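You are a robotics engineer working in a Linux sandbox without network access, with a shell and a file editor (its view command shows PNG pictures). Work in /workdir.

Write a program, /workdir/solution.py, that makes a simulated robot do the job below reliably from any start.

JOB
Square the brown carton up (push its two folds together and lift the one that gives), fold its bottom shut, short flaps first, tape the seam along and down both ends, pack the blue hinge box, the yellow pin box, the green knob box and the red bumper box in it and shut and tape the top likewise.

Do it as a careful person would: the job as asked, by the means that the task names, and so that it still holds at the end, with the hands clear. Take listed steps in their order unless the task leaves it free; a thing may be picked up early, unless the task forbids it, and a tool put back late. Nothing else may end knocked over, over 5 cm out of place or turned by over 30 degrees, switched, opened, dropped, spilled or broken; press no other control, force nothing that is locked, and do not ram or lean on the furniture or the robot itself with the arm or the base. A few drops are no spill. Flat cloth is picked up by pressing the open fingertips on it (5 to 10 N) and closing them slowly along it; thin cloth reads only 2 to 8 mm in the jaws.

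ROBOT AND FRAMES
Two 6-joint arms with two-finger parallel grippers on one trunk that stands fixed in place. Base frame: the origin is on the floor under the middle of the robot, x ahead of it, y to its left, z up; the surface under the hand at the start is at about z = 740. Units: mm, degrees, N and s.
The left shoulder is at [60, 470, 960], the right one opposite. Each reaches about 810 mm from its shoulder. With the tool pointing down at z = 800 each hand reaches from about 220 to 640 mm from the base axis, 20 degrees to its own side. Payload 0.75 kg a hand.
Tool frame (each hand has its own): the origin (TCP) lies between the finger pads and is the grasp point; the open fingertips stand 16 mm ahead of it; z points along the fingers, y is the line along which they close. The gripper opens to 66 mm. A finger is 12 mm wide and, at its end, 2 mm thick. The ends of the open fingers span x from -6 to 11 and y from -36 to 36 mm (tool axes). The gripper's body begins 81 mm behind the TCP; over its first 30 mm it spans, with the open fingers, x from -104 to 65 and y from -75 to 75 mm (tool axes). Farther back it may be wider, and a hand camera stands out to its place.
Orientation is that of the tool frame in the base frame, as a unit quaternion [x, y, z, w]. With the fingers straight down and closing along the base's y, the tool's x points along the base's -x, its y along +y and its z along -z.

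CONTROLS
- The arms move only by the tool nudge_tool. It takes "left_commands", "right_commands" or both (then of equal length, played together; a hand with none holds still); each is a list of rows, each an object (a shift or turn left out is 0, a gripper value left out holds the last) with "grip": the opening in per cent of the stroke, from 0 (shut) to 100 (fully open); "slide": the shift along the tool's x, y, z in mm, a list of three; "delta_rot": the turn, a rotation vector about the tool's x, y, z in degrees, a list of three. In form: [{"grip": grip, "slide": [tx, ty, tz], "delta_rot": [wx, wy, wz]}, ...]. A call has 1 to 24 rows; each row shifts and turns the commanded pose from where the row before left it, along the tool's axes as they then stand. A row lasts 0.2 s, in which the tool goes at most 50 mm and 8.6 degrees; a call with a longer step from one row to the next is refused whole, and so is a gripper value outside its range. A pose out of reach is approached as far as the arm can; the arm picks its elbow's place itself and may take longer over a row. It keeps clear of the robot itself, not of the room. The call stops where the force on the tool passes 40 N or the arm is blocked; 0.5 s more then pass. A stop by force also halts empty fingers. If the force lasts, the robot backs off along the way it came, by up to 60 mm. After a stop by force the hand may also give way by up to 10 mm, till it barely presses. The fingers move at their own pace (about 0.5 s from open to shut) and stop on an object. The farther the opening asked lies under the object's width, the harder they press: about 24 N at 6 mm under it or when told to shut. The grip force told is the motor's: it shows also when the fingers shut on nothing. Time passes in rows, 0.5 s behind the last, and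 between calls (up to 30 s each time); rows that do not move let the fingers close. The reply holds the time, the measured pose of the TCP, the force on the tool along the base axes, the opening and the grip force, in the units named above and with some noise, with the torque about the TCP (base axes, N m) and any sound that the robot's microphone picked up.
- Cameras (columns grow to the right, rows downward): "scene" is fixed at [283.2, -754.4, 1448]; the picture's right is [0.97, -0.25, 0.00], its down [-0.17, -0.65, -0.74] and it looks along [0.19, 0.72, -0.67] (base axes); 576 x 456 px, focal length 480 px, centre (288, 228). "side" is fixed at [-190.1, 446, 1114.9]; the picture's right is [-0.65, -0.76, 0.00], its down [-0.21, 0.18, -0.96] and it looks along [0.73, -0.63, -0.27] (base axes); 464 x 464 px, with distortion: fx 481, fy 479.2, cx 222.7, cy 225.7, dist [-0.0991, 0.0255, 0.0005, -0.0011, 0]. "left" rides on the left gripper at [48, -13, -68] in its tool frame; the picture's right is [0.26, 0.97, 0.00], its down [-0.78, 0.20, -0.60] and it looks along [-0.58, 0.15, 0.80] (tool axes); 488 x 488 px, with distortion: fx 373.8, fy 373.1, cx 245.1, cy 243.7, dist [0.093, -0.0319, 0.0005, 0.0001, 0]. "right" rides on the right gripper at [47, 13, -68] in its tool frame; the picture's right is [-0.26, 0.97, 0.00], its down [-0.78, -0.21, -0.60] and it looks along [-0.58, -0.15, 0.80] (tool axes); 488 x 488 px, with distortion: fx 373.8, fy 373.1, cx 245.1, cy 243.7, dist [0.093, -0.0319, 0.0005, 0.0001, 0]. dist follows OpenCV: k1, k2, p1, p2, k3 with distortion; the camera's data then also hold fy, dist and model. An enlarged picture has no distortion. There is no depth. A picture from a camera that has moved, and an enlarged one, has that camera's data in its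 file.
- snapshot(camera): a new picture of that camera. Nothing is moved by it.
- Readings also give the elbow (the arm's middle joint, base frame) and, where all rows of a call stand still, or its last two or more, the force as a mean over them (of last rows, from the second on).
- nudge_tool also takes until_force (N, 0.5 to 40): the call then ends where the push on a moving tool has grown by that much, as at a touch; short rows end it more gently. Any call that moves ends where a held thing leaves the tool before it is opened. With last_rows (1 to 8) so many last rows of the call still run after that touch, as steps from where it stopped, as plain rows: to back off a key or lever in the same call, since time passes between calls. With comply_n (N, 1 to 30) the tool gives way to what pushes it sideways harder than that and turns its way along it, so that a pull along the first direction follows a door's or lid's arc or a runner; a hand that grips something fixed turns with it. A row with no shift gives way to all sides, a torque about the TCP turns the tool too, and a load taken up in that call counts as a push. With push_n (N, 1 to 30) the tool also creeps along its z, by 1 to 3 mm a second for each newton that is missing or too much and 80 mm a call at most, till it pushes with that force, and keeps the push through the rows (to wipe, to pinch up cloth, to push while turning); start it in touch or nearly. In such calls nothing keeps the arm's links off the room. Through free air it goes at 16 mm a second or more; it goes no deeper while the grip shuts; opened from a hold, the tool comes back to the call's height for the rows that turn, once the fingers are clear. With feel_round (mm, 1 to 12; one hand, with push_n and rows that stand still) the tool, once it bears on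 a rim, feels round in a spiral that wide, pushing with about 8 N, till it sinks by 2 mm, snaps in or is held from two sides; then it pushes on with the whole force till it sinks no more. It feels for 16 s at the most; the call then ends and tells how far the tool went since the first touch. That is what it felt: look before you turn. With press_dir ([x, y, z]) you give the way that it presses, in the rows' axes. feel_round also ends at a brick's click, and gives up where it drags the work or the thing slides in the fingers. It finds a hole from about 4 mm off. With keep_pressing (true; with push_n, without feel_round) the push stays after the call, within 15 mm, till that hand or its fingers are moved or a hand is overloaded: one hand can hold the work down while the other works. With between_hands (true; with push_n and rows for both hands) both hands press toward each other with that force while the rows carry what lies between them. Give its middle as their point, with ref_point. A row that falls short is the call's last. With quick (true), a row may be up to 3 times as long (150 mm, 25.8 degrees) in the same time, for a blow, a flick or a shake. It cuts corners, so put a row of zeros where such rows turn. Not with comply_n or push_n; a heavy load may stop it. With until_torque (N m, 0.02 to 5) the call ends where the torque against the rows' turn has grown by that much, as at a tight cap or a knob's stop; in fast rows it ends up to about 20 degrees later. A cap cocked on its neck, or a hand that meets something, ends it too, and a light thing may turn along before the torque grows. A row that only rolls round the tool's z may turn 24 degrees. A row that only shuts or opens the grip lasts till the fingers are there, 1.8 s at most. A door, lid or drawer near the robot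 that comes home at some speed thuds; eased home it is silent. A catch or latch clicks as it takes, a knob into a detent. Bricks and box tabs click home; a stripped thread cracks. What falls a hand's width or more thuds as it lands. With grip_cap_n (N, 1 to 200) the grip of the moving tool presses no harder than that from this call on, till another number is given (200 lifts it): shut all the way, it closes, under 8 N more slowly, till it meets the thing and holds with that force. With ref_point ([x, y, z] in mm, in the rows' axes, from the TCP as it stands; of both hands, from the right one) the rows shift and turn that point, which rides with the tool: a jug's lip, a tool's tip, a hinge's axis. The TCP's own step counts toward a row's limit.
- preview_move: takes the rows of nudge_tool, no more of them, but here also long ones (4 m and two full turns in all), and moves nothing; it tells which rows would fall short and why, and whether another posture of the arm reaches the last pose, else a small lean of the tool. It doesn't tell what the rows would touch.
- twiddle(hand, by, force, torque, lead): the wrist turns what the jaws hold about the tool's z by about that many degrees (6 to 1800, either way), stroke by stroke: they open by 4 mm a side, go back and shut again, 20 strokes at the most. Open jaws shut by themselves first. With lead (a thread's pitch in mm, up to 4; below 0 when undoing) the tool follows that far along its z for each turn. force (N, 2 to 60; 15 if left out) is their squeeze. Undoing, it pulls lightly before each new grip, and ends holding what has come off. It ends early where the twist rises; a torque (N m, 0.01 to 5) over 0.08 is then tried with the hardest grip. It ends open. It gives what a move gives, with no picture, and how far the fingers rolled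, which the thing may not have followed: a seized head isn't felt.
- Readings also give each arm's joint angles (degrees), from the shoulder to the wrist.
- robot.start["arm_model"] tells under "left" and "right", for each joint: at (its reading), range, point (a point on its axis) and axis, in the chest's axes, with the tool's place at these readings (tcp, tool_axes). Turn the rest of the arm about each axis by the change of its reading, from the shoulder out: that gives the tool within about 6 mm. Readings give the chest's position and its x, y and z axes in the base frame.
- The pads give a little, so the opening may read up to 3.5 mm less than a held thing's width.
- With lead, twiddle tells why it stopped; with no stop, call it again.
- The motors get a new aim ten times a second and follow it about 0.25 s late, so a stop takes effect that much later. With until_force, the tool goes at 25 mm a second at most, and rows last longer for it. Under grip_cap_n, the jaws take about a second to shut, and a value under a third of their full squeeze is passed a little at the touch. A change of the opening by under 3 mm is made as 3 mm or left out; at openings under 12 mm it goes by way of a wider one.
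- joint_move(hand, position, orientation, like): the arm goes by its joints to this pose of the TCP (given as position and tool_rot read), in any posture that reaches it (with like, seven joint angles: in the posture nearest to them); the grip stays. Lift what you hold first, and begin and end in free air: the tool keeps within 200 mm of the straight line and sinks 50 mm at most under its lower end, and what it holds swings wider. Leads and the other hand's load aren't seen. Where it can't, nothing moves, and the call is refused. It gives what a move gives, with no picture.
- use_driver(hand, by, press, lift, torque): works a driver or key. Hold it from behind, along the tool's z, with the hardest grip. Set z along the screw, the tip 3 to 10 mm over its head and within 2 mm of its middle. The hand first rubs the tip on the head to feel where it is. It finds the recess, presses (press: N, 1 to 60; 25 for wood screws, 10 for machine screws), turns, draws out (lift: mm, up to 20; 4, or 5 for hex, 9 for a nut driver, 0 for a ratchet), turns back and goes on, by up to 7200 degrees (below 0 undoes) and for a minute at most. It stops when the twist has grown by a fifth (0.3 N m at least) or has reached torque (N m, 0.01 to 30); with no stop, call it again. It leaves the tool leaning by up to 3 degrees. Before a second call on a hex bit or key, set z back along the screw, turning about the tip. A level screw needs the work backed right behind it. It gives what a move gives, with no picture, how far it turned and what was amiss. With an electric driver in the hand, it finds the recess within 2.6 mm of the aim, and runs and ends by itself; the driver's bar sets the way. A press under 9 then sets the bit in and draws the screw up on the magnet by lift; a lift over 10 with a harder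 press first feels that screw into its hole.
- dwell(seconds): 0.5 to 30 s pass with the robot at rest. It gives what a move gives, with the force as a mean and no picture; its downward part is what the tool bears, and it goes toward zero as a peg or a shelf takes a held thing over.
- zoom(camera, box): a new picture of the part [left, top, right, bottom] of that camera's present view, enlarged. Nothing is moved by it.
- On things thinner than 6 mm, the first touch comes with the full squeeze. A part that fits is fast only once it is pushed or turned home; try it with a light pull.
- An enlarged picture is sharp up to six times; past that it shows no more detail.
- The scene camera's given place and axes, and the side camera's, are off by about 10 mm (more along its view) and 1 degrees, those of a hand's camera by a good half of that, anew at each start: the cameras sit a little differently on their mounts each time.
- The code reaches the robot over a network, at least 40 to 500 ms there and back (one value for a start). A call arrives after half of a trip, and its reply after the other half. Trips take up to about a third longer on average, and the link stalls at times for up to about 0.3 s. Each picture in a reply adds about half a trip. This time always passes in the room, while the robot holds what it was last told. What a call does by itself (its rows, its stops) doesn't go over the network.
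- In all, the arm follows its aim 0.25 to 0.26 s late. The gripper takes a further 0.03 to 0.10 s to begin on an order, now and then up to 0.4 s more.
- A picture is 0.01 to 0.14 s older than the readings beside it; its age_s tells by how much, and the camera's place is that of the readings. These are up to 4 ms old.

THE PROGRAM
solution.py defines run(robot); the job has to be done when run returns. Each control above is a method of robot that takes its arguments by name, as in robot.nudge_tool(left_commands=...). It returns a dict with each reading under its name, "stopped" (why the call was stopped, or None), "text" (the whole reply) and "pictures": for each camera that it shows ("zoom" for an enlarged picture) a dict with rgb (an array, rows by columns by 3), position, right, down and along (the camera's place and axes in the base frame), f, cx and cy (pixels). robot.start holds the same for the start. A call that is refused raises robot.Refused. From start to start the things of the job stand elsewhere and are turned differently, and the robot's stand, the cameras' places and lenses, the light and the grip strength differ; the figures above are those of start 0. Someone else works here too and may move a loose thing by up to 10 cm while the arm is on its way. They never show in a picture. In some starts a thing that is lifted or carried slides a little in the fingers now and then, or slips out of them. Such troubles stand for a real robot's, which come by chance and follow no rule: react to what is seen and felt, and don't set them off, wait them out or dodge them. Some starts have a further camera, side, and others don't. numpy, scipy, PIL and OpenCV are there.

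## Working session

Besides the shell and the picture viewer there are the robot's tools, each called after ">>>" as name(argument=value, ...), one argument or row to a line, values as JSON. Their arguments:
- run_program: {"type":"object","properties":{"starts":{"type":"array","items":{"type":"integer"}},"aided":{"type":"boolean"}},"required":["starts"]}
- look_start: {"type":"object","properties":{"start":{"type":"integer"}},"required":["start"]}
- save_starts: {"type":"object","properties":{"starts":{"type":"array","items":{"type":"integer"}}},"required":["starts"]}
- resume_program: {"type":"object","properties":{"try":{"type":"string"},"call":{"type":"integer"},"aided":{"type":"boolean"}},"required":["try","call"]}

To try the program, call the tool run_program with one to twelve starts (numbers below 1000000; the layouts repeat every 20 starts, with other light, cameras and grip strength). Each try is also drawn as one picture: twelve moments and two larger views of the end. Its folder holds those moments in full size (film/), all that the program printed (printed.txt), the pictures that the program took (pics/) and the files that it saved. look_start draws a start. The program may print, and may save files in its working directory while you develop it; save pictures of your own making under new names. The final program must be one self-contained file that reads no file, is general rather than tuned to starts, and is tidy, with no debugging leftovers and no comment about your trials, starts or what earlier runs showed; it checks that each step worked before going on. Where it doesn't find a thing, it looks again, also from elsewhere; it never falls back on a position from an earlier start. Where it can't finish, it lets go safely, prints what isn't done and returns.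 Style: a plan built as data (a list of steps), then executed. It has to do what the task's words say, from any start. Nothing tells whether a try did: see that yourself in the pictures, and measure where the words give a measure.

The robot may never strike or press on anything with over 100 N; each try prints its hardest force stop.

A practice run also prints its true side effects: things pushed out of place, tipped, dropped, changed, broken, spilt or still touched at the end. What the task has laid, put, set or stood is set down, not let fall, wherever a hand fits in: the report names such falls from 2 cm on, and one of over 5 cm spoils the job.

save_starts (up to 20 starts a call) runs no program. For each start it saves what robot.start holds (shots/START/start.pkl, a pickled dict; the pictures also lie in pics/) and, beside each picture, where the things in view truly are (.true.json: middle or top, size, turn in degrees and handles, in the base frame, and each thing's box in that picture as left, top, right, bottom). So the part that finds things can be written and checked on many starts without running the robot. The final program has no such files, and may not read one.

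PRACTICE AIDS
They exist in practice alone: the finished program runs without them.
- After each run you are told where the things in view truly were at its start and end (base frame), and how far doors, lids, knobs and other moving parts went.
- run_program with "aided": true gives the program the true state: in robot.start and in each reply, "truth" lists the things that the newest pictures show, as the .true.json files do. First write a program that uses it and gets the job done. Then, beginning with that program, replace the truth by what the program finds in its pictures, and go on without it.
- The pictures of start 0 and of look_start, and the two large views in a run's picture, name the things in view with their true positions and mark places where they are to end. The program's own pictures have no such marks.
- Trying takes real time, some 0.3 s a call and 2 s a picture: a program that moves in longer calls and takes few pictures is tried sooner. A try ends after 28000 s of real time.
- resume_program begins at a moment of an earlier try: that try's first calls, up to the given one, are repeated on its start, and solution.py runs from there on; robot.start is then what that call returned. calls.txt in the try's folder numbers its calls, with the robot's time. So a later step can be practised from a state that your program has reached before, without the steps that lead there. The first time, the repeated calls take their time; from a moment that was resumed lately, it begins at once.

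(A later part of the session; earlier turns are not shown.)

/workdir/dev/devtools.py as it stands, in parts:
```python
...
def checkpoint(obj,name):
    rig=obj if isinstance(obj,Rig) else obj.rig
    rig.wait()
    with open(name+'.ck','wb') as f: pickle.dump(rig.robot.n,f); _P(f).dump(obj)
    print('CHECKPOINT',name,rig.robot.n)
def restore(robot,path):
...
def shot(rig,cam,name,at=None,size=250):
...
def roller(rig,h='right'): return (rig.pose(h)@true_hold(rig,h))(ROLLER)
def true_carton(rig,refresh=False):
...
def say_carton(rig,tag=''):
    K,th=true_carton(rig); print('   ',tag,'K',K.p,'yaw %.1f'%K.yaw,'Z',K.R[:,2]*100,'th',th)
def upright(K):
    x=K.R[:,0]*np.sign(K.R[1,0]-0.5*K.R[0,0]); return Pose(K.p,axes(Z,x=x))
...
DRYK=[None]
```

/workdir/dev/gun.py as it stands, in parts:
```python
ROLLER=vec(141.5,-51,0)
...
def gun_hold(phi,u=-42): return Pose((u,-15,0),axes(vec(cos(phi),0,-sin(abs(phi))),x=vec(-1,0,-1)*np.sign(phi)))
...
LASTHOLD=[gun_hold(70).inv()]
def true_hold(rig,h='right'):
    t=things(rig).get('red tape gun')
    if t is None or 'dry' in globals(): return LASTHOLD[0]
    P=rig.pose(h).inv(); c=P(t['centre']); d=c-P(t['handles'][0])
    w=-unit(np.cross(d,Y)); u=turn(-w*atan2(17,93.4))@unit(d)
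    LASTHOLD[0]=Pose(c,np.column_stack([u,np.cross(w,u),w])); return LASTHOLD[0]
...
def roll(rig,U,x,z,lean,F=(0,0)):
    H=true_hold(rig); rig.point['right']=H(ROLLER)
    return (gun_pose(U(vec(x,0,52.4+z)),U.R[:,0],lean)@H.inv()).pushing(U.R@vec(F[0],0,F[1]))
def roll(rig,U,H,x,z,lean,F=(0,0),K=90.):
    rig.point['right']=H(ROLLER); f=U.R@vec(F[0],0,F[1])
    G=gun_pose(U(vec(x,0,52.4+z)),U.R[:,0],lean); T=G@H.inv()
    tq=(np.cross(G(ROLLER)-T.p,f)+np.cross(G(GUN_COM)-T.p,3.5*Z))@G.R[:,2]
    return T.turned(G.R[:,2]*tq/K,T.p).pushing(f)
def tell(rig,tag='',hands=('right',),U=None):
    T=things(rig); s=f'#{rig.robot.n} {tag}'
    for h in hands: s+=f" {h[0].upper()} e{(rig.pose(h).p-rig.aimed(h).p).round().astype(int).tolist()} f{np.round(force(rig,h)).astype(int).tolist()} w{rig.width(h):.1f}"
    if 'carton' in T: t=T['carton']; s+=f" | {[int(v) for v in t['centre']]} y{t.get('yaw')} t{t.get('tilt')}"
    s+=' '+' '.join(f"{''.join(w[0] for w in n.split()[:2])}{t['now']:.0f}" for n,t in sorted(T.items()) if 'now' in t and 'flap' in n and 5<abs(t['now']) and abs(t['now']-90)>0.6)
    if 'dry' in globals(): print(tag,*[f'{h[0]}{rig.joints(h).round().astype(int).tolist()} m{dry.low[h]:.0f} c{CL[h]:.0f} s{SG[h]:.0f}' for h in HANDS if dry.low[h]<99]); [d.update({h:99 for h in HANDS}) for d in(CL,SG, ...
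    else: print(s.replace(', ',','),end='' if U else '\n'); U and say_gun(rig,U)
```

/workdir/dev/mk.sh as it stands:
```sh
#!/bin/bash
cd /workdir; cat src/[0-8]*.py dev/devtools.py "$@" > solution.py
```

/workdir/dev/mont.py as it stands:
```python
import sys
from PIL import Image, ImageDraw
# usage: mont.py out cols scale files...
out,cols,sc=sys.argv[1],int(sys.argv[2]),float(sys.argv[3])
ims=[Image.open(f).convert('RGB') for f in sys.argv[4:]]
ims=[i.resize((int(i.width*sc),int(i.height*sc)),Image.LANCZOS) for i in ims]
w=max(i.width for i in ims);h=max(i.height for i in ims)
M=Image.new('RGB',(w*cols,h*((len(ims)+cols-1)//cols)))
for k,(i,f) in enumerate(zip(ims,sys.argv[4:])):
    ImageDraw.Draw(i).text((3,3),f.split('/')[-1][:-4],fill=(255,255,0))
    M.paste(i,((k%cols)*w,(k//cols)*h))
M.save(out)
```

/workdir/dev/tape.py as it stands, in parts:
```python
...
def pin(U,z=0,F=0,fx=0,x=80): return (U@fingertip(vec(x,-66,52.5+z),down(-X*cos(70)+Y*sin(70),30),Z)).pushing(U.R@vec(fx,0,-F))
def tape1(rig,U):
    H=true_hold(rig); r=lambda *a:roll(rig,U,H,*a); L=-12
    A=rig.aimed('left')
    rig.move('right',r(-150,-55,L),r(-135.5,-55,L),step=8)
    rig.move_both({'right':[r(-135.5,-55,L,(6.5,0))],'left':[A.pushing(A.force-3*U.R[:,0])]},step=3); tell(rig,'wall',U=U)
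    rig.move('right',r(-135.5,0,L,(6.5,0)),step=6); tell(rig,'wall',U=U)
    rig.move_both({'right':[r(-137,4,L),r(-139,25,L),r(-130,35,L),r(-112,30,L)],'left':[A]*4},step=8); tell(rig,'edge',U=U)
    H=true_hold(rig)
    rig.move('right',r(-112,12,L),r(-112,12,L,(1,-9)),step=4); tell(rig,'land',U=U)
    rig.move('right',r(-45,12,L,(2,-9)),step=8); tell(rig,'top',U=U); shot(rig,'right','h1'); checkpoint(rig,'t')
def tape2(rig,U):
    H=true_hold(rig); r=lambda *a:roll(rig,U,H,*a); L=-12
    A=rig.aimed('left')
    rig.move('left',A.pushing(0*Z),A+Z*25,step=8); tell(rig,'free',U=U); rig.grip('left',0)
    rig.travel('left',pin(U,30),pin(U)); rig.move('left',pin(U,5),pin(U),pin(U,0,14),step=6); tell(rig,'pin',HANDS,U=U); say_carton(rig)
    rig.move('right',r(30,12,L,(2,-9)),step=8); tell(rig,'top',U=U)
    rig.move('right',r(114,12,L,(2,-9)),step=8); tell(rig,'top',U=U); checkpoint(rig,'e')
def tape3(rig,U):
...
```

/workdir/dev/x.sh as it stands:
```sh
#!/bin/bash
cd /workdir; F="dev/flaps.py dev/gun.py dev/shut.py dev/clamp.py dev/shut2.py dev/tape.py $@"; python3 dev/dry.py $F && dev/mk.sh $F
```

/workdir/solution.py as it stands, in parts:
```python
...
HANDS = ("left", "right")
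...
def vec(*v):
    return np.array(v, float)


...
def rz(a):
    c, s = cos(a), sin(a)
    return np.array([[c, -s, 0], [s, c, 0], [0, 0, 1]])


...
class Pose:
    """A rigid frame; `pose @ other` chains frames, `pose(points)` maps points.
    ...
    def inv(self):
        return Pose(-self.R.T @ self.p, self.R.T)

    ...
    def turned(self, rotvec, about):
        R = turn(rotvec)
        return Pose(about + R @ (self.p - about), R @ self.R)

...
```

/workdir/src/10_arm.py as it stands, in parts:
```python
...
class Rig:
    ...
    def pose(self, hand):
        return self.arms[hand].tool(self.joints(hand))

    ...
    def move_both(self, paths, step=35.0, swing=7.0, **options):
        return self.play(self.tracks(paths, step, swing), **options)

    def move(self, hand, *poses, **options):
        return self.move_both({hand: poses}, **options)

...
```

```bash
cd /workdir; head -30 runs/065_start17/printed.txt | cut -c1-220
```

```text
   felt 4.6    felt 5.9 goal 15 now 16 r 72 F 6.0 bb90 fb17 ft4 lb90 rb90 [-5.9  7.8  0.3]
   felt 4.5 goal 31 now 30 r 72 F 5.6 bb90 fb31 ft3 lb90 rb90 [-5.6  6.5  0.3]
   felt 4.8 goal 45 now 45 r 71 F 5.4 bb90 fb47 ft3 lb90 rb90 [-5.5  6.7  0.3]
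   felt 5.1 goal 60 now 61 r 65 F 5.1 bb90 fb62 lb90 rb90 [-5.5  6.7  0.3]
   felt 5.3 goal 76 now 75 r 59 F 5.0 bb90 fb77 lb90 rb90 [-5.7  7.4  0.3]
   felt 7.5 goal 90 now 87 r 58 F 5.0 bb90 bt-2 fb89 lb90 rb90 [-5.6  9.7  0.3]
#95 near L e[-6,-6,4] f[1,-1,-11] w66.0 R e[1,1,0] f[-2,-1,-15] w65.1 | [315,-257,876] y-49.0 t90 
       l [ 58. -66.  39.] f[ -2.  -0. -11.] r [-40.  -6.  52.] f[  1.   2. -15.] K [-5.9 12.4  0.1] 2.2 88.4
   felt 10.4 #96 free L e[0,1,-5] f[-2,4,1] w66.0 R e[1,0,-1] f[0,0,-16] w65.5 | [314,-258,876] y-49.0 t90 ft7
       l [ 58. -86.  90.] f[ 4. -1.  1.] r [-40.  -6.  52.] f[  0.   0. -16.] K [-5.9 13.8  0.1] 2.1 88.4
#101 held L e[2,0,5] f[0,-1,-20] w66.0 R e[0,0,-1] f[0,1,0] w66.0 | [319,-253,876] y-49.0 t90 
       l [49. -0. 58.] f[ -1.   1. -20.] r [-39.   4. 102.] f[ 0. -1. -0.] K [-5.5  7.5  0.3] 2.0 88.4
     K [ 385.6 -198.   876.3] yaw 131.0 Z [  -0.     0.1 -100. ] th 88.4
CHECKPOINT a 102
#110 grip R e[2,1,-2] f[-11,2,10] w21.7 | [319,-253,876] y-49.0 t90 
     hold [-39.7 -14.3  -2. ] phi 45.0 twist -0.5 [ 618.6 -573.6  769.4] 
#112 raised R e[2,-3,-4] f[1,0,2] w21.7 | [319,-253,876] y-49.0 t90 
     hold [-38.4 -16.9   0.6] phi 45.9 twist -0.2 [ 440.3 -505.1  759.8] 
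#114 there R e[2,-1,-4] f[-2,-1,8] w21.7 | [319,-253,876] y-49.0 t90      hold [-40.2 -21.1  -2.1] phi 46.1 twist -0.2 inU [-221.1    7.1  -13.8] lean 0.1 side 1.8 
CHECKPOINT g 115
#117 wall R e[2,-2,-3] f[-12,3,14] w24.1 | [312,-245,876] y-49.0 t90      hold [-40.3 -20.   -1.4] phi 46.1 twist -8.2 inU [-123.6    0.6   -0.2] lean -16.6 side 0.6 
   #118 heard rip, rip
#118 wall R e[1,1,-2] f[-7,4,5] w24.6 | [312,-245,876] y-49.0 t90      hold [-40.4 -19.8  -1.2] phi 46.5 twist -10.0 inU [-120.7   -0.9   55.7] lean -16.6 side 0.6 
#119 edge R e[4,-2,-6] f[2,0,2] w21.8 | [312,-244,876] y-48.0 t90      hold [-42.5 -20.6  -3.1] phi 46.9 twist -0.2 inU [-115.4    4.7   73.9] lean -11.9 side 1.8 
#120 land R e[1,-1,-21] f[2,0,4] w21.8 | [312,-244,876] y-48.0 t90      hold [-42.6 -20.5  -3.1] phi 46.5 twist -0.7 inU [-131.3    9.5   37.9] lean -6.3 side 2.9 
   #121 heard snap, rip
#121 top R e[12,-18,-18] f[-12,3,11] w25.1 | [308,-241,876] y-49.0 t90      hold [-44.5 -20.8  -2.4] phi 47.8 twist -10.7 inU [-119.5   12.8   32.7] lean 4.7 side 3.3 
CHECKPOINT t 123
#124 free R e[1,1,-19] f[-8,-3,10] w21.9 | [277,-194,876] y-44.0 t90      hold [-46.8 -20.8  -5.6] phi 42.5 twist -0.2 inU [-56.3  -3.1  37.1] lean -8.3 side -1.4 
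#127 pin L e[2,0,6] f[-1,1,-17] w0.0 R e[0,1,-20] f[-8,-3,12] w21.9 | [276,-193,876] y-45.0 t90      hold [-47.2 -20.8  -5.9] phi 41.9 twist -0.7 inU [-56.6  -3.5  35.6] lean -7.9 side -1.9 
```

```bash
cd /workdir; python3 - <<'EOF'
s=open('dev/tape.py').read()
s=s.replace("""tell(rig,'wall',U=U)
    rig.move_both({'right':[r(-137,4,L)""","""tell(rig,'wall',HANDS,U=U)
    if 'dry' not in globals(): U=U+U.R[:,0]*(U.inv()(rig.pose('right')(true_hold(rig)(ROLLER)))[0]+135.5); A=A+U.R[:,0]*((rig.pose('left').p-A.p)@U.R[:,0]); say_carton(rig); print(U.p)
    rig.move_both({'right':[r(-137,4,L)""")
s=s.replace("shot(rig,'right','h1'); checkpoint(rig,'t')","shot(rig,'left','h1'); checkpoint(rig,'t'); return U")
open('dev/tape.py','w').write(s)
EOF
cat > dev/e41.py <<'EOF'
def run(robot):
    rig=restore(robot,'065_start17/g'); DRYK[0]=Pose((385,-198,876),rz(131)); U=upright(true_carton(rig)[0])
    H=gun_hold(-45); LASTHOLD[0]=H.inv()
    U=tape1(rig,U); tape2(rig,U); tape3(rig,U)
EOF
dev/x.sh dev/e41.py | tail -1
```

```text
off l[-44, 55, 45, 119, -72, 91] m15 c30 s72 r[88, 12, 91, -53, 67, 53] m58 c30 s61
```

>>> resume_program(
  try="065_start17",
  call=115,
  aided=true,
)

```text
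start 17: the program ran to its end; ended at 297 s after 28 calls; force stops 0; side effects: spares carton back bottom is still touched; spares gun is still touched; picture: runs/066_start17/film.png
truly, at the start (base frame, mm): brown carton middle [440.0, -150.0, 742.0], turned -90.0 degrees; blue hinge box middle [395.0, 180.0, 769.0], turned -90.0 degrees; brown carton inside top [395.0, -150.0, 828.0], turned -90.0 degrees; yellow pin box middle [395.0, 65.0, 764.0], turned -90.0 degrees; green knob box middle [485.0, 180.0, 769.0], turned -90.0 degrees; red bumper box middle [485.0, 65.0, 761.0], turned -90.0 degrees; spares board middle [440.0, 125.0, 744.0], turned -90.0 degrees; brown carton left bottom flap middle [350.0, -115.0, 749.0], turned to 0.0 degrees (shut 90.0, open 0.0); brown carton front bottom flap middle [346.0, -150.0, 742.0], turned to 0.0 degrees (shut 90.0, open 0.0); brown carton left wall middle [440.0, -115.0, 749.0], turned to 2.0 degrees (shut 90.0, open 0.0); brown carton back bottom flap middle [346.0, -320.0, 752.0], turned to 0.0 degrees (shut 90.0, open 0.0); brown carton back wall middle [440.0, -320.0, 752.0], turned to 178.0 degrees (shut 90.0, open 0.0); brown carton right bottom flap middle [350.0, -355.0, 745.0], turned to -0.0 degrees (shut 90.0, open 0.0); brown carton left top flap middle [530.0, -115.0, 749.0], turned to 0.0 degrees (shut 90.0, open 0.0); brown carton front top flap middle [534.0, -150.0, 742.0], turned to 0.0 degrees (shut 90.0, open 0.0); brown carton right wall middle [440.0, -355.0, 745.0], turned to 2.0 degrees (shut 90.0, open 0.0)
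truly, at the end (base frame, mm): brown carton middle [311.0, -246.0, 876.0], turned -49.0 degrees; blue hinge box middle [395.0, 180.0, 769.0], turned -90.0 degrees; brown carton inside top [376.0, -188.0, 921.0], turned -49.0 degrees; yellow pin box middle [395.0, 65.0, 764.0], turned -90.0 degrees; green knob box middle [485.0, 180.0, 769.0], turned -90.0 degrees; red bumper box middle [485.0, 65.0, 761.0], turned -90.0 degrees; red tape gun middle [254.0, -37.0, 1060.0], turned -58.0 degrees; brown carton left bottom flap middle [325.0, -132.0, 923.0], turned to 89.9 degrees (shut 90.0, open 0.0); brown carton back bottom flap middle [412.0, -163.0, 927.0], turned to 90.2 degrees (shut 90.0, open 0.0); brown carton back wall middle [444.0, -134.0, 876.0], turned to 91.5 degrees (shut 90.0, open 0.0); brown carton left wall middle [297.0, -98.0, 876.0], turned to 88.5 degrees (shut 90.0, open 0.0); brown carton front bottom flap middle [344.0, -217.0, 927.0], turned to 90.1 degrees (shut 90.0, open 0.0); brown carton back top flap middle [445.0, -134.0, 783.0], turned to -1.0 degrees (shut 90.0, open 0.0); brown carton left top flap middle [297.0, -98.0, 786.0], turned to 0.0 degrees (shut 90.0, open 0.0); brown carton right bottom flap middle [431.0, -248.0, 923.0], turned to 89.9 degrees (shut 90.0, open 0.0); brown carton right wall middle [459.0, -281.0, 876.0], turned to 88.5 degrees (shut 90.0, open 0.0)
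truly, parts that move: brown carton left bottom flap turns from 90 (shut) to 0 (open) degrees: 0 at the start, 0 to 90 on the way, 89.9 at the end; brown carton front bottom flap turns from 90 (shut) to 0 (open) degrees: 0 at the start, -0.1 to 90.3 on the way, 90.1 at the end; brown carton left wall turns from 90 (shut) to 0 (open) degrees: 2 at the start, 2 to 88.5 on the way, 88.5 at the end; brown carton back bottom flap turns from 90 (shut) to 0 (open) degrees: 0 at the start, 0 to 90.3 on the way, 90.2 at the end; brown carton back wall turns from 90 (shut) to 0 (open) degrees: 178 at the start, 91.5 to 178 on the way, 91.5 at the end; brown carton right bottom flap turns from 90 (shut) to 0 (open) degrees: -0 at the start, -0 to 90 on the way, 89.9 at the end; brown carton left top flap turns from 90 (shut) to 0 (open) degrees: 0 at the start, 0 to 0 on the way, 0 at the end; brown carton front top flap turns from 90 (shut) to 0 (open) degrees: 0 at the start, 0 to 7.3 on the way, 2.1 at the end
f[3,1,-8] w22.4 | [313,-245,876] y-49.0 t90      hold [-40.1 -21.7  -1.9] phi 47.5 twist 3.7 inU [-115.5   -2.    64.8] lean -11.2 side 0.1 
   #121 heard rip, rip
#121 top R e[1,3,-4] f[1,1,-4] w22.4 | [313,-245,876] y-49.0 t90      hold [-40.  -22.1  -2.1] phi 47.2 twist 4.1 inU [-39.6  -1.7  64.3] lean -13.7 side 0.2 
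CHECKPOINT t 123
#124 free R e[0,3,-4] f[1,1,-4] w22.4 | [313,-245,876] y-49.0 t90      hold [-40.  -22.1  -2. ] phi 47.2 twist 4.1 inU [-39.6  -1.7  64.3] lean -13.7 side 0.2 
#128 pin L e[0,-2,6] f[-2,3,-15] w0.0 R e[0,3,-4] f[-1,0,-2] w22.4 | [313,-245,876] y-49.0 t90      hold [-40.  -21.9  -2.5] phi 47.1 twist 4.2 inU [-39.   -1.   64.3] lean -13.7 side 0.2 
     K [ 379.5 -188.7  876.2] yaw 131.4 Z [  -0.     0.2 -100. ] th 88.5
   #129 heard rip, rip
#129 top R e[1,1,2] f[2,2,-10] w22.4 | [313,-244,876] y-49.0 t90      hold [-40.4 -22.1  -1.9] phi 47.9 twist 4.6 inU [24.  -0.7 64. ] lean -9.9 side 0.4 
   #130 heard rip, rip
#130 top R e[3,2,1] f[-4,-3,-6] w22.6 | [313,-244,876] y-49.0 t90      hold [-39.4 -22.3  -1.5] phi 48.0 twist 4.6 inU [107.1  -3.   64. ] lean -9.9 side 0.3 
CHECKPOINT e 131
#133 edge R e[3,0,1] f[-1,-1,5] w22.0 | [313,-244,876] y-49.0 t90      hold [-45.7 -21.4   0.7] phi 47.3 twist 2.5 inU [128.   -4.3  61.1] lean 65.8 side -0.1 
#134 wall R e[15,-6,1] f[2,1,2] w22.0 | [313,-244,876] y-49.0 t90      hold [-45.9 -20.7   0.9] phi 47.9 twist 2.8 inU [96.9  1.8 86.3] lean 74.3 side 2.8 
   #135 heard snap
#135 wall R e[16,-6,2] f[1,-1,2] w21.9 | [313,-244,876] y-49.0 t90      hold [-45.2 -20.3   0.3] phi 48.2 twist 1.5 inU [94.3  2.3 64.2] lean 76.1 side 2.9 
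   #136 heard rip
#136 wall R e[17,-6,9] f[1,-1,-3] w22.6 | [313,-244,876] y-49.0 t90      hold [-44.6 -18.6   0.6] phi 48.4 twist -4.5 inU [86.2  0.1 64.6] lean 83.3 side 2.5 
CHECKPOINT d 137
   #138 heard rip
#138 cut R e[15,-3,12] f[1,0,-8] w23.5 | [313,-244,876] y-49.0 t90      hold [-45.  -19.3   0.3] phi 48.7 twist -6.9 inU [70.2 -5.1 63.6] lean 70.6 side 1.1 
   #139 heard rip
#139 cut R e[15,-5,18] f[3,3,-11] w23.6 | [313,-244,876] y-49.0 t90      hold [-44.5 -19.5   0.6] phi 48.5 twist -7.0 inU [60.3 -7.6 63.2] lean 62.0 side 0.3 
#140 cut R e[17,-3,22] f[3,4,-14] w24.5 | [313,-244,876] y-49.0 t90      hold [-43.9 -20.2   0.7] phi 50.0 twist -9.4 inU [49.  -9.3 64.4] lean 55.4 side 0.6 
#141 off R e[12,-1,19] f[1,5,-16] w33.4 | [311,-246,876] y-49.0 t90      hold [-45.5 -21.2   1.4] phi 56.9 twist -22.0 inU [105.9   5.9  62.7] lean 56.1 side 4.4
```

```bash
cd /workdir; head -9 runs/066_start17/printed.txt | cut -c1-240; python3 dev/mont.py tmp/m.png 3 1 runs/066_start17/h1.png runs/066_start17/s2.png runs/066_start17/s3.png
```

```text
#117 wall R e[3,-3,-3] f[-10,4,12] w24.2 | [313,-246,876] y-49.0 t90      hold [-40.8 -20.1  -1.5] phi 46.1 twist -9.2 inU [-126.8    0.3   -1.6] lean -15.8 side 0.6 
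   #118 heard rip, rip
#118 wall L e[4,1,6] f[1,-1,-18] w66.0 R e[1,-1,-2] f[-8,4,6] w24.8 | [313,-246,876] y-49.0 t90      hold [-40.2 -19.9  -1.8] phi 46.4 twist -9.7 inU [-122.1    0.1   55.8] lean -16.7 side 0.5 
     K [ 379.4 -189.9  876.2] yaw 131.3 Z [   0.     0.2 -100. ] th 88.4
[ 376.8 -187.9  876.3]
#119 edge R e[5,-1,-5] f[1,0,3] w21.8 | [312,-245,876] y-49.0 t90      hold [-41.8 -20.9  -2.3] phi 47.7 twist -0.3 inU [-116.2    5.9   74.8] lean -11.8 side 2.6 
#120 land R e[1,1,0] f[3,1,-8] w22.4 | [313,-245,876] y-49.0 t90      hold [-40.1 -21.7  -1.9] phi 47.5 twist 3.7 inU [-115.5   -2.    64.8] lean -11.2 side 0.1 
   #121 heard rip, rip
#121 top R e[1,3,-4] f[1,1,-4] w22.4 | [313,-245,876] y-49.0 t90      hold [-40.  -22.1  -2.1] phi 47.2 twist 4.1 inU [-39.6  -1.7  64.3] lean -13.7 side 0.2 
```

View /workdir/tmp/m.png

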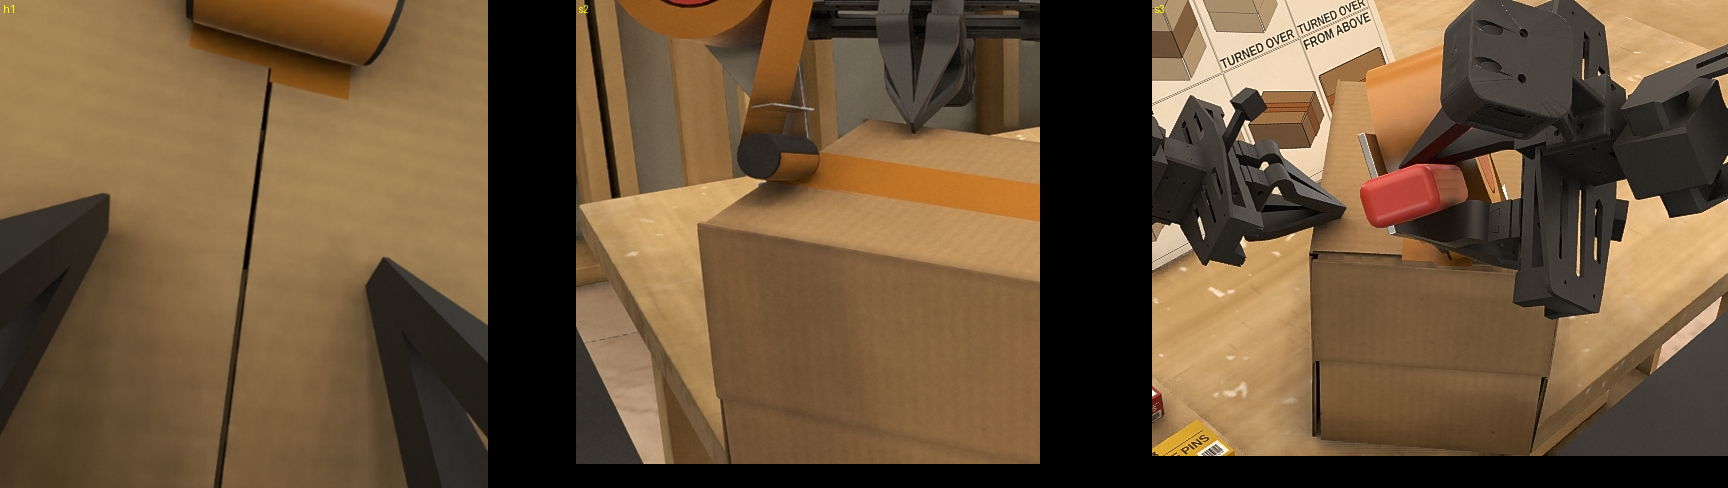

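```bash
cd /workdir; cat >> dev/tape.py <<'EOF'
def rest_hold(rig):
    H=true_hold(rig); v=H.R[:,1]; w=H.R[:,2]; s=np.sign(v[1])
    return H.turned(np.degrees(np.cross(v,s*Y)),np.zeros(3))
def tape3(rig,U):
    H=rest_hold(rig); r=lambda *a:roll(rig,U,H,*a)
    rig.move('right',r(116,14,-12),r(124,28,5),r(150,24,35),r(158,-8,60),step=10,swing=5); tell(rig,'edge',U=U)
    H=rest_hold(rig)
    rig.move_both({'right':[r(135.5,-8,60),r(135.5,-8,60,(-7,0))],'left':[pin(U,0,16),pin(U,0,18,3)]},step=4); tell(rig,'wall',HANDS,U=U)
    rig.move('right',r(135.5,-35,60,(-7,0)),step=6); tell(rig,'wall',U=U)
    rig.move('right',r(135.5,-58,60,(-7,0)),step=6); tell(rig,'wall',HANDS,U=U); say_carton(rig); checkpoint(rig,'d')
    for lean,x in((45,136),(35,138),(25,142)):
        rig.move('right',r(x,-58,lean,(-4,0)),step=6,swing=3); tell(rig,'cut',U=U)
    rig.move_both({'right':[r(146,-58,25),r(200,-58,25)],'left':[pin(U,0,12)]*2},step=10); tell(rig,'off',U=U)
    shot(rig,'side','s2',U(vec(100,0,20)),130); shot(rig,'scene','s3',U(vec(100,0,20)),130)
EOF
cat > dev/e42.py <<'EOF'
def run(robot):
    rig=restore(robot,'066_start17/e'); DRYK[0]=Pose((379,-189,876),rz(131)); U=Pose((376.8,-187.9,876.3),rz(131))
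    H=gun_hold(-45); LASTHOLD[0]=H.inv()
    tape3(rig,U)
EOF
dev/x.sh dev/e42.py | tail -8
```

```text
edge r[98, 35, 67, -70, 94, 34] m33 c31 s41
wall l[-44, 51, 52, 117, -71, 95] m19 c58 s71 r[97, 34, 73, -75, 95, 32] m32 c42 s91
wall r[97, 36, 76, -75, 94, 36] m32 c38 s94
wall r[97, 38, 77, -75, 93, 39] m33 c38 s93
cut r[93, 24, 86, -67, 83, 46] m34 c40 s83
cut r[89, 16, 92, -62, 76, 48] m45 c34 s76
cut r[85, 9, 97, -57, 68, 49] m53 c31 s68
off l[-44, 51, 52, 117, -71, 95] m19 c31 s71 r[89, 14, 88, -52, 69, 52] m57 c31 s63
```

>>> resume_program(
  try="066_start17",
  call=131,
  aided=true,
)

```text
start 17: the program ran to its end; ended at 298 s after 12 calls; force stops 0; side effects: spares carton back bottom is still touched; spares gun is still touched; picture: runs/067_start17/film.png
truly, at the start (base frame, mm): brown carton middle [440.0, -150.0, 742.0], turned -90.0 degrees; blue hinge box middle [395.0, 180.0, 769.0], turned -90.0 degrees; brown carton inside top [395.0, -150.0, 828.0], turned -90.0 degrees; yellow pin box middle [395.0, 65.0, 764.0], turned -90.0 degrees; green knob box middle [485.0, 180.0, 769.0], turned -90.0 degrees; red bumper box middle [485.0, 65.0, 761.0], turned -90.0 degrees; spares board middle [440.0, 125.0, 744.0], turned -90.0 degrees; brown carton left bottom flap middle [350.0, -115.0, 749.0], turned to 0.0 degrees (shut 90.0, open 0.0); brown carton front bottom flap middle [346.0, -150.0, 742.0], turned to 0.0 degrees (shut 90.0, open 0.0); brown carton left wall middle [440.0, -115.0, 749.0], turned to 2.0 degrees (shut 90.0, open 0.0); brown carton back bottom flap middle [346.0, -320.0, 752.0], turned to 0.0 degrees (shut 90.0, open 0.0); brown carton back wall middle [440.0, -320.0, 752.0], turned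 to 178.0 degrees (shut 90.0, open 0.0); brown carton right bottom flap middle [350.0, -355.0, 745.0], turned to -0.0 degrees (shut 90.0, open 0.0); brown carton left top flap middle [530.0, -115.0, 749.0], turned to 0.0 degrees (shut 90.0, open 0.0); brown carton front top flap middle [534.0, -150.0, 742.0], turned to 0.0 degrees (shut 90.0, open 0.0); brown carton right wall middle [440.0, -355.0, 745.0], turned to 2.0 degrees (shut 90.0, open 0.0)
truly, at the end (base frame, mm): brown carton middle [312.0, -247.0, 876.0], turned -48.0 degrees; blue hinge box middle [395.0, 180.0, 769.0], turned -90.0 degrees; brown carton inside top [376.0, -190.0, 921.0], turned -48.0 degrees; yellow pin box middle [395.0, 65.0, 764.0], turned -90.0 degrees; green knob box middle [485.0, 180.0, 769.0], turned -90.0 degrees; red bumper box middle [485.0, 65.0, 761.0], turned -90.0 degrees; red tape gun middle [253.0, -36.0, 1062.0], turned -60.0 degrees; brown carton left bottom flap middle [325.0, -133.0, 923.0], turned to 89.9 degrees (shut 90.0, open 0.0); brown carton back bottom flap middle [412.0, -164.0, 927.0], turned to 90.2 degrees (shut 90.0, open 0.0); brown carton back wall middle [444.0, -135.0, 876.0], turned to 91.5 degrees (shut 90.0, open 0.0); brown carton left wall middle [297.0, -100.0, 876.0], turned to 88.5 degrees (shut 90.0, open 0.0); brown carton front bottom flap middle [344.0, -218.0, 927.0], turned to 90.1 degrees (shut 90.0, open 0.0); brown carton left top flap middle [297.0, -100.0, 786.0], turned to 0.0 degrees (shut 90.0, open 0.0); brown carton back top flap middle [445.0, -134.0, 783.0], turned to -1.7 degrees (shut 90.0, open 0.0); brown carton right bottom flap middle [431.0, -249.0, 923.0], turned to 89.9 degrees (shut 90.0, open 0.0); brown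 carton right wall middle [459.0, -282.0, 876.0], turned to 88.5 degrees (shut 90.0, open 0.0)
truly, parts that move: brown carton left bottom flap turns from 90 (shut) to 0 (open) degrees: 0 at the start, 0 to 90 on the way, 89.9 at the end; brown carton front bottom flap turns from 90 (shut) to 0 (open) degrees: 0 at the start, 0 to 90.3 on the way, 90.1 at the end; brown carton left wall turns from 90 (shut) to 0 (open) degrees: 2 at the start, 2 to 88.5 on the way, 88.5 at the end; brown carton back bottom flap turns from 90 (shut) to 0 (open) degrees: 0 at the start, 0 to 90.3 on the way, 90.2 at the end; brown carton back wall turns from 90 (shut) to 0 (open) degrees: 178 at the start, 91.5 to 178 on the way, 91.5 at the end; brown carton right bottom flap turns from 90 (shut) to 0 (open) degrees: -0 at the start, -0 to 90 on the way, 89.9 at the end; brown carton left top flap turns from 90 (shut) to 0 (open) degrees: 0 at the start, 0 to 0 on the way, 0 at the end; brown carton front top flap turns from 90 (shut) to 0 (open) degrees: 0 at the start, 0 to 3.8 on the way, 3.8 at the end
#133 edge R e[1,1,-1] f[0,-1,4] w21.9 | [313,-244,876] y-49.0 t90      hold [-45.4 -22.    0.8] phi 47.1 twist 2.5 inU [150.9  -5.   42.2] lean 60.8 side -0.4 
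   #134 heard rip
#134 wall L e[1,-1,5] f[-3,4,-20] w0.0 R e[17,-6,2] f[2,2,3] w22.6 | [314,-245,876] y-48.0 t90      hold [-45.6 -21.1   0.9] phi 48.2 twist 4.5 inU [101.9   3.   72.5] lean 70.0 side 3.8 
   #135 heard rip
#135 wall R e[18,-5,5] f[1,0,-1] w21.9 | [314,-245,876] y-48.0 t90      hold [-44.4 -20.    0.6] phi 48.2 twist 0.7 inU [95.6  0.9 62.5] lean 74.8 side 3.3 
#136 wall L e[0,-1,5] f[-2,3,-20] w0.0 R e[19,-6,10] f[1,0,-4] w22.9 | [314,-245,876] y-48.0 t90      hold [-44.7 -18.6   1.1] phi 48.9 twist -5.6 inU [86.5  0.6 64.7] lean 82.1 side 3.4 
     K [ 380.2 -189.   876.3] yaw 131.7 Z [   0.    0. -100.] th 88.5
CHECKPOINT d 137
   #138 heard rip
#138 cut R e[14,-1,16] f[1,2,-10] w24.1 | [314,-245,876] y-48.0 t90      hold [-44.4 -19.7   1.4] phi 50.5 twist -8.6 inU [76.7 -2.4 64.7] lean 68.1 side 2.5 
#139 cut R e[14,-2,19] f[3,3,-13] w24.8 | [314,-245,876] y-48.0 t90      hold [-44.5 -20.    0.7] phi 51.1 twist -10.1 inU [63.8 -2.  64.8] lean 60.6 side 2.2 
   #140 heard rip
#140 cut R e[15,-2,24] f[3,3,-15] w25.9 | [314,-245,876] y-48.0 t90      hold [-43.8 -20.6   1. ] phi 51.5 twist -12.4 inU [53.  -7.  65.2] lean 53.2 side 1.1 
#141 off R e[13,0,18] f[0,5,-15] w34.0 | [312,-247,876] y-48.0 t90      hold [-44.8 -21.4   0.7] phi 58.0 twist -23.1 inU [110.7   9.3  62.7] lean 54.6 side 5.5
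```

```bash
cd /workdir; python3 - <<'EOF'
s=open('dev/tape.py').read()
s=s.replace("r(158,-8,60),step=10","r(158,-18,60),step=10").replace("[r(135.5,-8,60),r(135.5,-8,60,(-7,0))]","[r(130,-18,60),r(130,-18,60,(-6,0))]").replace("r(135.5,-35,60,(-7,0)),step=6); tell(rig,'wall',U=U)\n    rig.move('right',r(135.5,-58,60,(-7,0))","r(130,-38,60,(-6,0)),step=6); tell(rig,'wall',U=U)\n    rig.move('right',r(130,-58,60,(-6,0))")
open('dev/tape.py','w').write(s)
EOF
dev/x.sh dev/e42.py | tail -1
```

```text
off l[-44, 51, 52, 117, -71, 95] m19 c31 s71 r[89, 14, 88, -52, 69, 52] m57 c31 s63
```

>>> resume_program(
  try="066_start17",
  call=131,
  aided=true,
)

```text
start 17: the program ran to its end; ended at 298 s after 12 calls; force stops 0; side effects: spares carton back bottom is still touched; spares gun is still touched; picture: runs/068_start17/film.png
truly, at the start (base frame, mm): brown carton middle [440.0, -150.0, 742.0], turned -90.0 degrees; blue hinge box middle [395.0, 180.0, 769.0], turned -90.0 degrees; brown carton inside top [395.0, -150.0, 828.0], turned -90.0 degrees; yellow pin box middle [395.0, 65.0, 764.0], turned -90.0 degrees; green knob box middle [485.0, 180.0, 769.0], turned -90.0 degrees; red bumper box middle [485.0, 65.0, 761.0], turned -90.0 degrees; spares board middle [440.0, 125.0, 744.0], turned -90.0 degrees; brown carton left bottom flap middle [350.0, -115.0, 749.0], turned to 0.0 degrees (shut 90.0, open 0.0); brown carton front bottom flap middle [346.0, -150.0, 742.0], turned to 0.0 degrees (shut 90.0, open 0.0); brown carton left wall middle [440.0, -115.0, 749.0], turned to 2.0 degrees (shut 90.0, open 0.0); brown carton back bottom flap middle [346.0, -320.0, 752.0], turned to 0.0 degrees (shut 90.0, open 0.0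); brown carton back wall middle [440.0, -320.0, 752.0], turned to 178.0 degrees (shut 90.0, open 0.0); brown carton right bottom flap middle [350.0, -355.0, 745.0], turned to -0.0 degrees (shut 90.0, open 0.0); brown carton left top flap middle [530.0, -115.0, 749.0], turned to 0.0 degrees (shut 90.0, open 0.0); brown carton front top flap middle [534.0, -150.0, 742.0], turned to 0.0 degrees (shut 90.0, open 0.0); brown carton right wall middle [440.0, -355.0, 745.0], turned to 2.0 degrees (shut 90.0, open 0.0)
truly, at the end (base frame, mm): brown carton middle [313.0, -245.0, 876.0], turned -49.0 degrees; blue hinge box middle [395.0, 180.0, 769.0], turned -90.0 degrees; brown carton inside top [378.0, -187.0, 921.0], turned -49.0 degrees; yellow pin box middle [395.0, 65.0, 764.0], turned -90.0 degrees; green knob box middle [485.0, 180.0, 769.0], turned -90.0 degrees; red bumper box middle [485.0, 65.0, 761.0], turned -90.0 degrees; red tape gun middle [241.0, -25.0, 1018.0], turned -37.0 degrees; brown carton left bottom flap middle [327.0, -130.0, 923.0], turned to 89.9 degrees (shut 90.0, open 0.0); brown carton back bottom flap middle [414.0, -161.0, 927.0], turned to 90.1 degrees (shut 90.0, open 0.0); brown carton back wall middle [446.0, -133.0, 876.0], turned to 91.5 degrees (shut 90.0, open 0.0); brown carton left wall middle [299.0, -97.0, 876.0], turned to 88.5 degrees (shut 90.0, open 0.0); brown carton front bottom flap middle [345.0, -216.0, 927.0], turned to 90.0 degrees (shut 90.0, open 0.0); brown carton left top flap middle [299.0, -97.0, 787.0], turned to 0.0 degrees (shut 90.0, open 0.0); brown carton back top flap middle [446.0, -133.0, 783.0], turned to 0.3 degrees (shut 90.0, open 0.0); brown carton right bottom flap middle [432.0, -247.0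, 923.0], turned to 89.9 degrees (shut 90.0, open 0.0); brown carton right wall middle [460.0, -280.0, 876.0], turned to 88.5 degrees (shut 90.0, open 0.0)
truly, parts that move: brown carton left bottom flap turns from 90 (shut) to 0 (open) degrees: 0 at the start, 0 to 89.9 on the way, 89.9 at the end; brown carton front bottom flap turns from 90 (shut) to 0 (open) degrees: 0 at the start, 0 to 90.1 on the way, 90 at the end; brown carton left wall turns from 90 (shut) to 0 (open) degrees: 2 at the start, 2 to 88.5 on the way, 88.5 at the end; brown carton back bottom flap turns from 90 (shut) to 0 (open) degrees: 0 at the start, 0 to 90.1 on the way, 90.1 at the end; brown carton back wall turns from 90 (shut) to 0 (open) degrees: 178 at the start, 91.5 to 178 on the way, 91.5 at the end; brown carton right bottom flap turns from 90 (shut) to 0 (open) degrees: -0 at the start, -0 to 89.9 on the way, 89.9 at the end; brown carton left top flap turns from 90 (shut) to 0 (open) degrees: 0 at the start, 0 to 0 on the way, 0 at the end; brown carton front top flap turns from 90 (shut) to 0 (open) degrees: 0 at the start, 0 to 0 on the way, 0 at the end
#133 edge R e[3,1,-1] f[0,-1,4] w21.9 | [313,-244,876] y-49.0 t90      hold [-44.8 -21.7   0.9] phi 47.4 twist 2.1 inU [149.4  -4.8  33.9] lean 61.3 side 0.0 
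   #134 heard rip
#134 wall L e[1,-1,5] f[-3,4,-20] w0.0 R e[-2,4,1] f[4,-7,7] w25.2 | [313,-244,876] y-49.0 t90      hold [-45.2 -21.1  -0.4] phi 51.9 twist 11.1 inU [134.8  10.9  34.7] lean 59.9 side 3.5 
   #135 heard rip
#135 wall R e[-3,3,2] f[5,-6,4] w25.3 | [313,-244,876] y-49.0 t90      hold [-45.  -21.4  -0.9] phi 51.9 twist 11.6 inU [135.   11.5  15.9] lean 60.0 side 3.0 
   #136 heard rip
#136 wall L e[1,-1,5] f[-3,3,-20] w0.0 R e[-4,3,3] f[5,-7,4] w25.3 | [313,-244,876] y-49.0 t90      hold [-45.5 -20.9  -0.7] phi 52.1 twist 11.8 inU [135.   12.   -3.1] lean 60.0 side 3.0 
     K [ 379.5 -188.5  876.2] yaw 131.3 Z [  -0.     0.1 -100. ] th 88.5
CHECKPOINT d 137
#138 cut R e[4,1,-3] f[2,-3,5] w25.3 | [313,-245,876] y-49.0 t90      hold [-44.8 -21.5  -1. ] phi 52.1 twist 11.3 inU [134.8  12.5  -8. ] lean 45.1 side 4.4 
   #139 heard snap
#139 cut R e[0,3,-2] f[3,-4,4] w25.3 | [313,-245,876] y-49.0 t90      hold [-43.7 -21.8  -1.5] phi 51.9 twist 11.6 inU [140.   12.6  -5.9] lean 35.4 side 3.7 
#140 cut R e[0,6,4] f[4,-4,1] w25.3 | [313,-245,876] y-49.0 t90      hold [-43.3 -22.3  -2. ] phi 52.0 twist 11.4 inU [144.1   8.7   1.3] lean 25.9 side 2.9 
#141 off R e[3,1,-3] f[0,0,4] w22.1 | [313,-245,876] y-49.0 t90      hold [-45.7 -22.8  -2.2] phi 42.3 twist 3.1 inU [198.7 -15.6  -8.7] lean 24.7 side -4.9
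```

```bash
cd /workdir; python3 dev/mont.py tmp/m.png 2 1.3 runs/068_start17/s2.png runs/068_start17/s3.png
```

```text
(no output)
```

View /workdir/tmp/m.png

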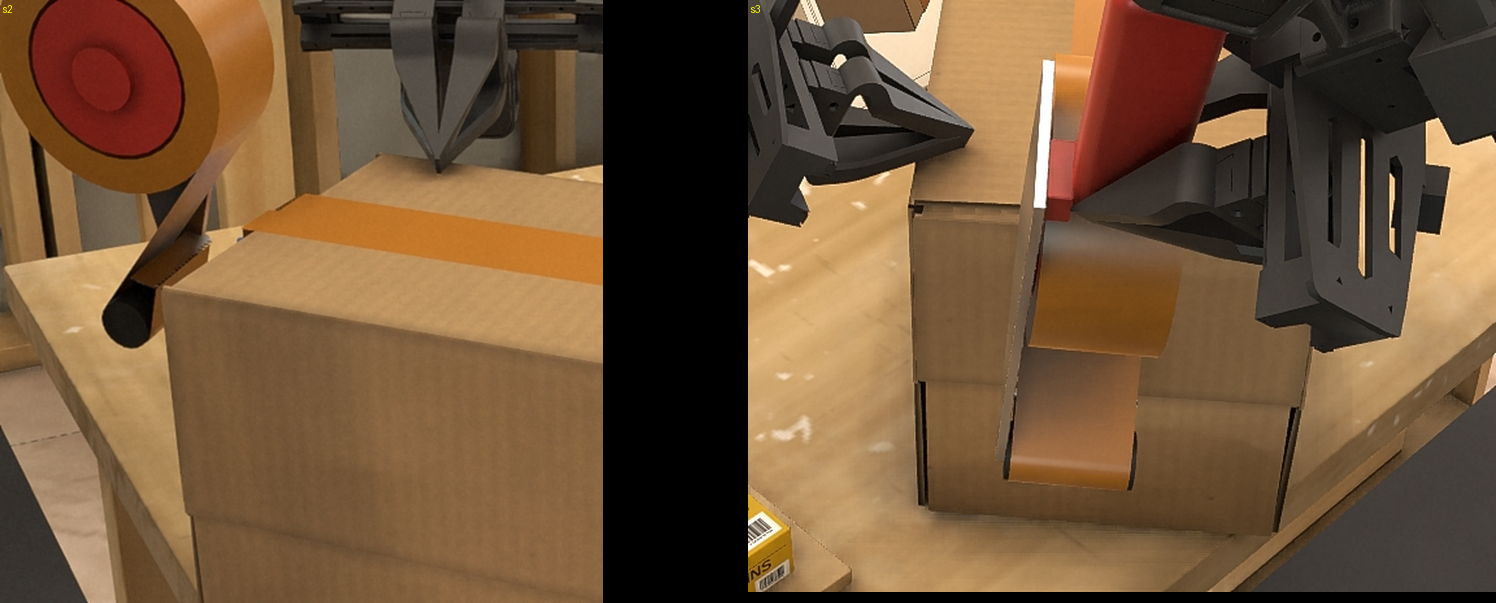

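```bash
cd /workdir
cat dev/clamp.py; cat dev/e17.py; cat src/20_calib.py | head -40; tail -3 runs/068_start17/calls.txt | cut -c1-150
```

```text
def clamp(K,s,at,roll,pitch,gap=0,F=0,width=66):
    """hand on the end wall at x=s*123.5; roll 0 = camera toward -z of K; pitch about the finger line."""
    R=rx(roll)@axes(down(-s*X,pitch),x=-Z)
    edge=3-5*np.clip(pitch/12,-1,1)
    return (K@Pose(vec(s*(123.5+gap),*at)-R@vec(edge,0,16),R)).pushing(-s*F*K.R[:,0])
def carry(rig,path,at,hold,F=6):
    """hold: hand -> (roll, pitches along the path)"""
    P={h:[clamp(K,SIDE[h],at,r,p,0,F) for K,p in zip(path,ps)] for h,(r,ps) in hold.items()}
    A={h:clamp(path[0],SIDE[h],at,r,ps[0],25) for h,(r,ps) in hold.items()}
    B={h:clamp(path[-1],SIDE[h],at,r,ps[-1],25) for h,(r,ps) in hold.items()}
    for h in HANDS: rig.grip(h,66); rig.travel(h,A[h],*P[h],B[h])
    tell(rig,'ready',HANDS)
    rig.move_both({h:[P[h][0].pushing(0*Z),P[h][0]] for h in HANDS},step=6); say_carton(rig)
    rig.move_both({h:P[h][1:-2] for h in HANDS},step=15,swing=5); tell(rig,'air',HANDS); say_carton(rig,str(path[-3].p))
    rig.move_both({h:P[h][-2:-1] for h in HANDS},step=15,swing=5); say_carton(rig,str(path[-2].p))
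    rig.move_both({h:[P[h][-1],P[h][-1].pushing(0*Z),B[h]] for h in HANDS},step=4); tell(rig,'put',HANDS); say_carton(rig)
def square(rig,C0):
    U=C0.R[:,1]
    def frame(th): return C0-U*np.interp(th,(25,70),(0,100))
    A=lambda th,C:C(vec(0,-120-170*cos(th),3.5+170*sin(th)))
    R=lambda th,C:chisel(A(th,C),U,70)
    Ls=[];Rs=[]
    for th in(2,2.1,4,7,10,15,20,25,32,40,48,55,62,70,80,90,97):
        C=frame(th); F=np.interp(th,(2,2.1,10,25,50),(4,18,18,10,7)); f=F*unit(C(vec(0,120,3.5))-A(th,C))-Z*np.interp(th,(70,90),(0,3))
        Ls.append(chisel(C(vec(0,121,1.5)),-U,np.interp(th,(40,70),(66,42)),2).pushing(-(f@U)*U-2*Z)); Rs.append(R(th,C).pushing(f))
    rig.move_both({'left':Ls,'right':Rs},step=6); tell(rig)
    L=rig.aimed('left')
    rig.move('right',R(97,C).pushing(-8*Z+2*U))
    rig.move('left',L+U*10,L+U*40+Z*60,L+U*150+Z*150)
    rig.move('right',*[R(th,C).pushing(-np.interp(th,(97,125),(8,5))*Z+np.interp(th,(97,125),(2,0))*U) for th in np.linspace(97,134,9)],step=10); tell(rig)
    rig.wait(4); tell(rig)
    rig.move('right',*[R(th,C).pushing(-np.interp(th,(88,135),(0,5))*Z) for th in np.linspace(134,88,10)],R(88,C)+Z*10-U*30,R(88,C)+Z*60-U*100,step=10); tell(rig)
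def clamp(K,side,at,pitch,gap,force,camera):
    camera=camera*side
    inward=-side*X; R=axes(inward*cos(pitch)+camera*Z*sin(pitch),x=camera*Z)
    return (K@tip(side*X*(123.5+gap)+at,R)).pushing(K.R@inward*force)
def run(robot):
    rig=restore(robot,'019_start17/a')
    square(rig,Pose((383,-160,740),rz(-1)))
    K,th=true_carton(rig,True); say_carton(rig)
    S={'left':1,'right':-1}; at=vec(0,22,0)
    rig.grip('left',66)
    goal=Pose((385,-170,740+136),np.column_stack([Y,X,-Z]))
    path=[K+Z*40]+[Pose((K+Z*85).toward(goal+Z*35,a).p,K.toward(goal,a).R) for a in(0.2,0.5,0.8,1)]+[goal+Z*8]
    q={h:rig.arms[h].posture([clamp(K,s,at,0,40,0,1)+Z*120]+[clamp(k,s,at,0,0,6,1) for k in [K]+path],rig.joints(h)) for h,s in S.items()}; print(q,[rig.joints(h) for h in HANDS])
    rig.move('left',rig.aimed('left')+Z*120)
    rig.swing(q)
    rig.move_both({h:[clamp(K,s,at,0,25,0,1)] for h,s in S.items()})
    rig.move_both({h:[clamp(K,s,at,0,0,0,1),clamp(K,s,at,0,0,6,1)] for h,s in S.items()},step=6); tell(rig); say_carton(rig)
    rig.move_both({h:[clamp(k,s,at,0,0,6,1) for k in path] for h,s in S.items()},step=15,swing=5); tell(rig); say_carton(rig)
    rig.move_both({h:[clamp(goal-Z*1,s,at,0,0,6,1),clamp(goal,s,at,0,0,0,1),clamp(goal,s,at,0,30,0,1)] for h,s in S.items()},step=4); tell(rig); say_carton(rig)
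    print([rig.joints(h) for h in HANDS])
    shot(rig,'scene','s1',(400,-200,880),300)
    checkpoint(rig,'a')

# ---------------------------------------------------------------- calibration

# Postures that show the bench from many sides, in an order that is free to swing through.
SURVEY = {
    "left": [(-80, 38, 34, 60, 118, 49), (-39, 40, 30, -30, 71, -100), (-72, 8, 95, 34, 43, -144),
             (-80, -21, 134, 50, 73, -8), (1, 34, 70, -52, 100, 43), (1, -8, 125, -64, 71, 17)],
    "right": [(-9, -6, 95, 59, 81, 73), (-20, 8, 106, 42, 90, -64), (71, -19, 136, -56, 80, -8),
              (65, 40, 59, -58, 103, -53), (53, 48, 30, -18, 109, 76), (62, -9, 105, -29, 33, 148)],
}
PARKED = {"left": vec(-15, -25, 115, 0, 85, -15), "right": vec(15, -25, 115, 0, 85, 15)}

# Outline of an open finger as its hand camera sees it, in the tool frame: (from, to, samples).
FINGER_OUTLINE = [((-18.0, 37.4, -27.7), (-3.4, 33.3, 11.8), 14),
                  ((0.8, 32.8, 16.4), (5.8, 32.8, 16.4), 5),
                  ((8.8, 35.9, 13.5), (15.1, 49.9, -18.2), 14)]


def sample(image, pixels):
    return map_coordinates(image, [pixels[..., 1], pixels[..., 0]], order=1, mode="nearest")


def fit_mount(arm, views):
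    """How the camera sits on the hand, from where its open fingers show."""
    view = views[0]
    brightest = np.sort([v.rgb[..., 0] for v in views], axis=0)[-2:].mean(0)
    image = np.log(cv2.GaussianBlur(brightest, (0, 0), 0.8) + 25)
    flips = [vec(1, s, 1) for s in (1, -1)]
    points = np.vstack([np.linspace(a, b, n) * f for f in flips for a, b, n in FINGER_OUTLINE])
    along = np.vstack([[unit(np.subtract(b, a)) * f * f[1]] * n for f in flips for a, b, n in FINGER_OUTLINE])
    six = np.zeros(6)

    def shown(six, points):
        return view.pixels(points, small_pose(six) @ arm.given_camera)

    for reach in (70, 45, 25, 12, 6, 3):
        here = shown(six, points)
        outward = unit(shown(six, points + 0.1 * along) - here)[:, ::-1] * (1, -1)
        offsets = np.arange(-reach, reach + 0.1, 0.25)
        profile = sample(image, here[:, None] + offsets[:, None] * outward[:, None])
141 296.7 s nudge_tool
142 296.9 s zoom
143 297.4 s zoom
```

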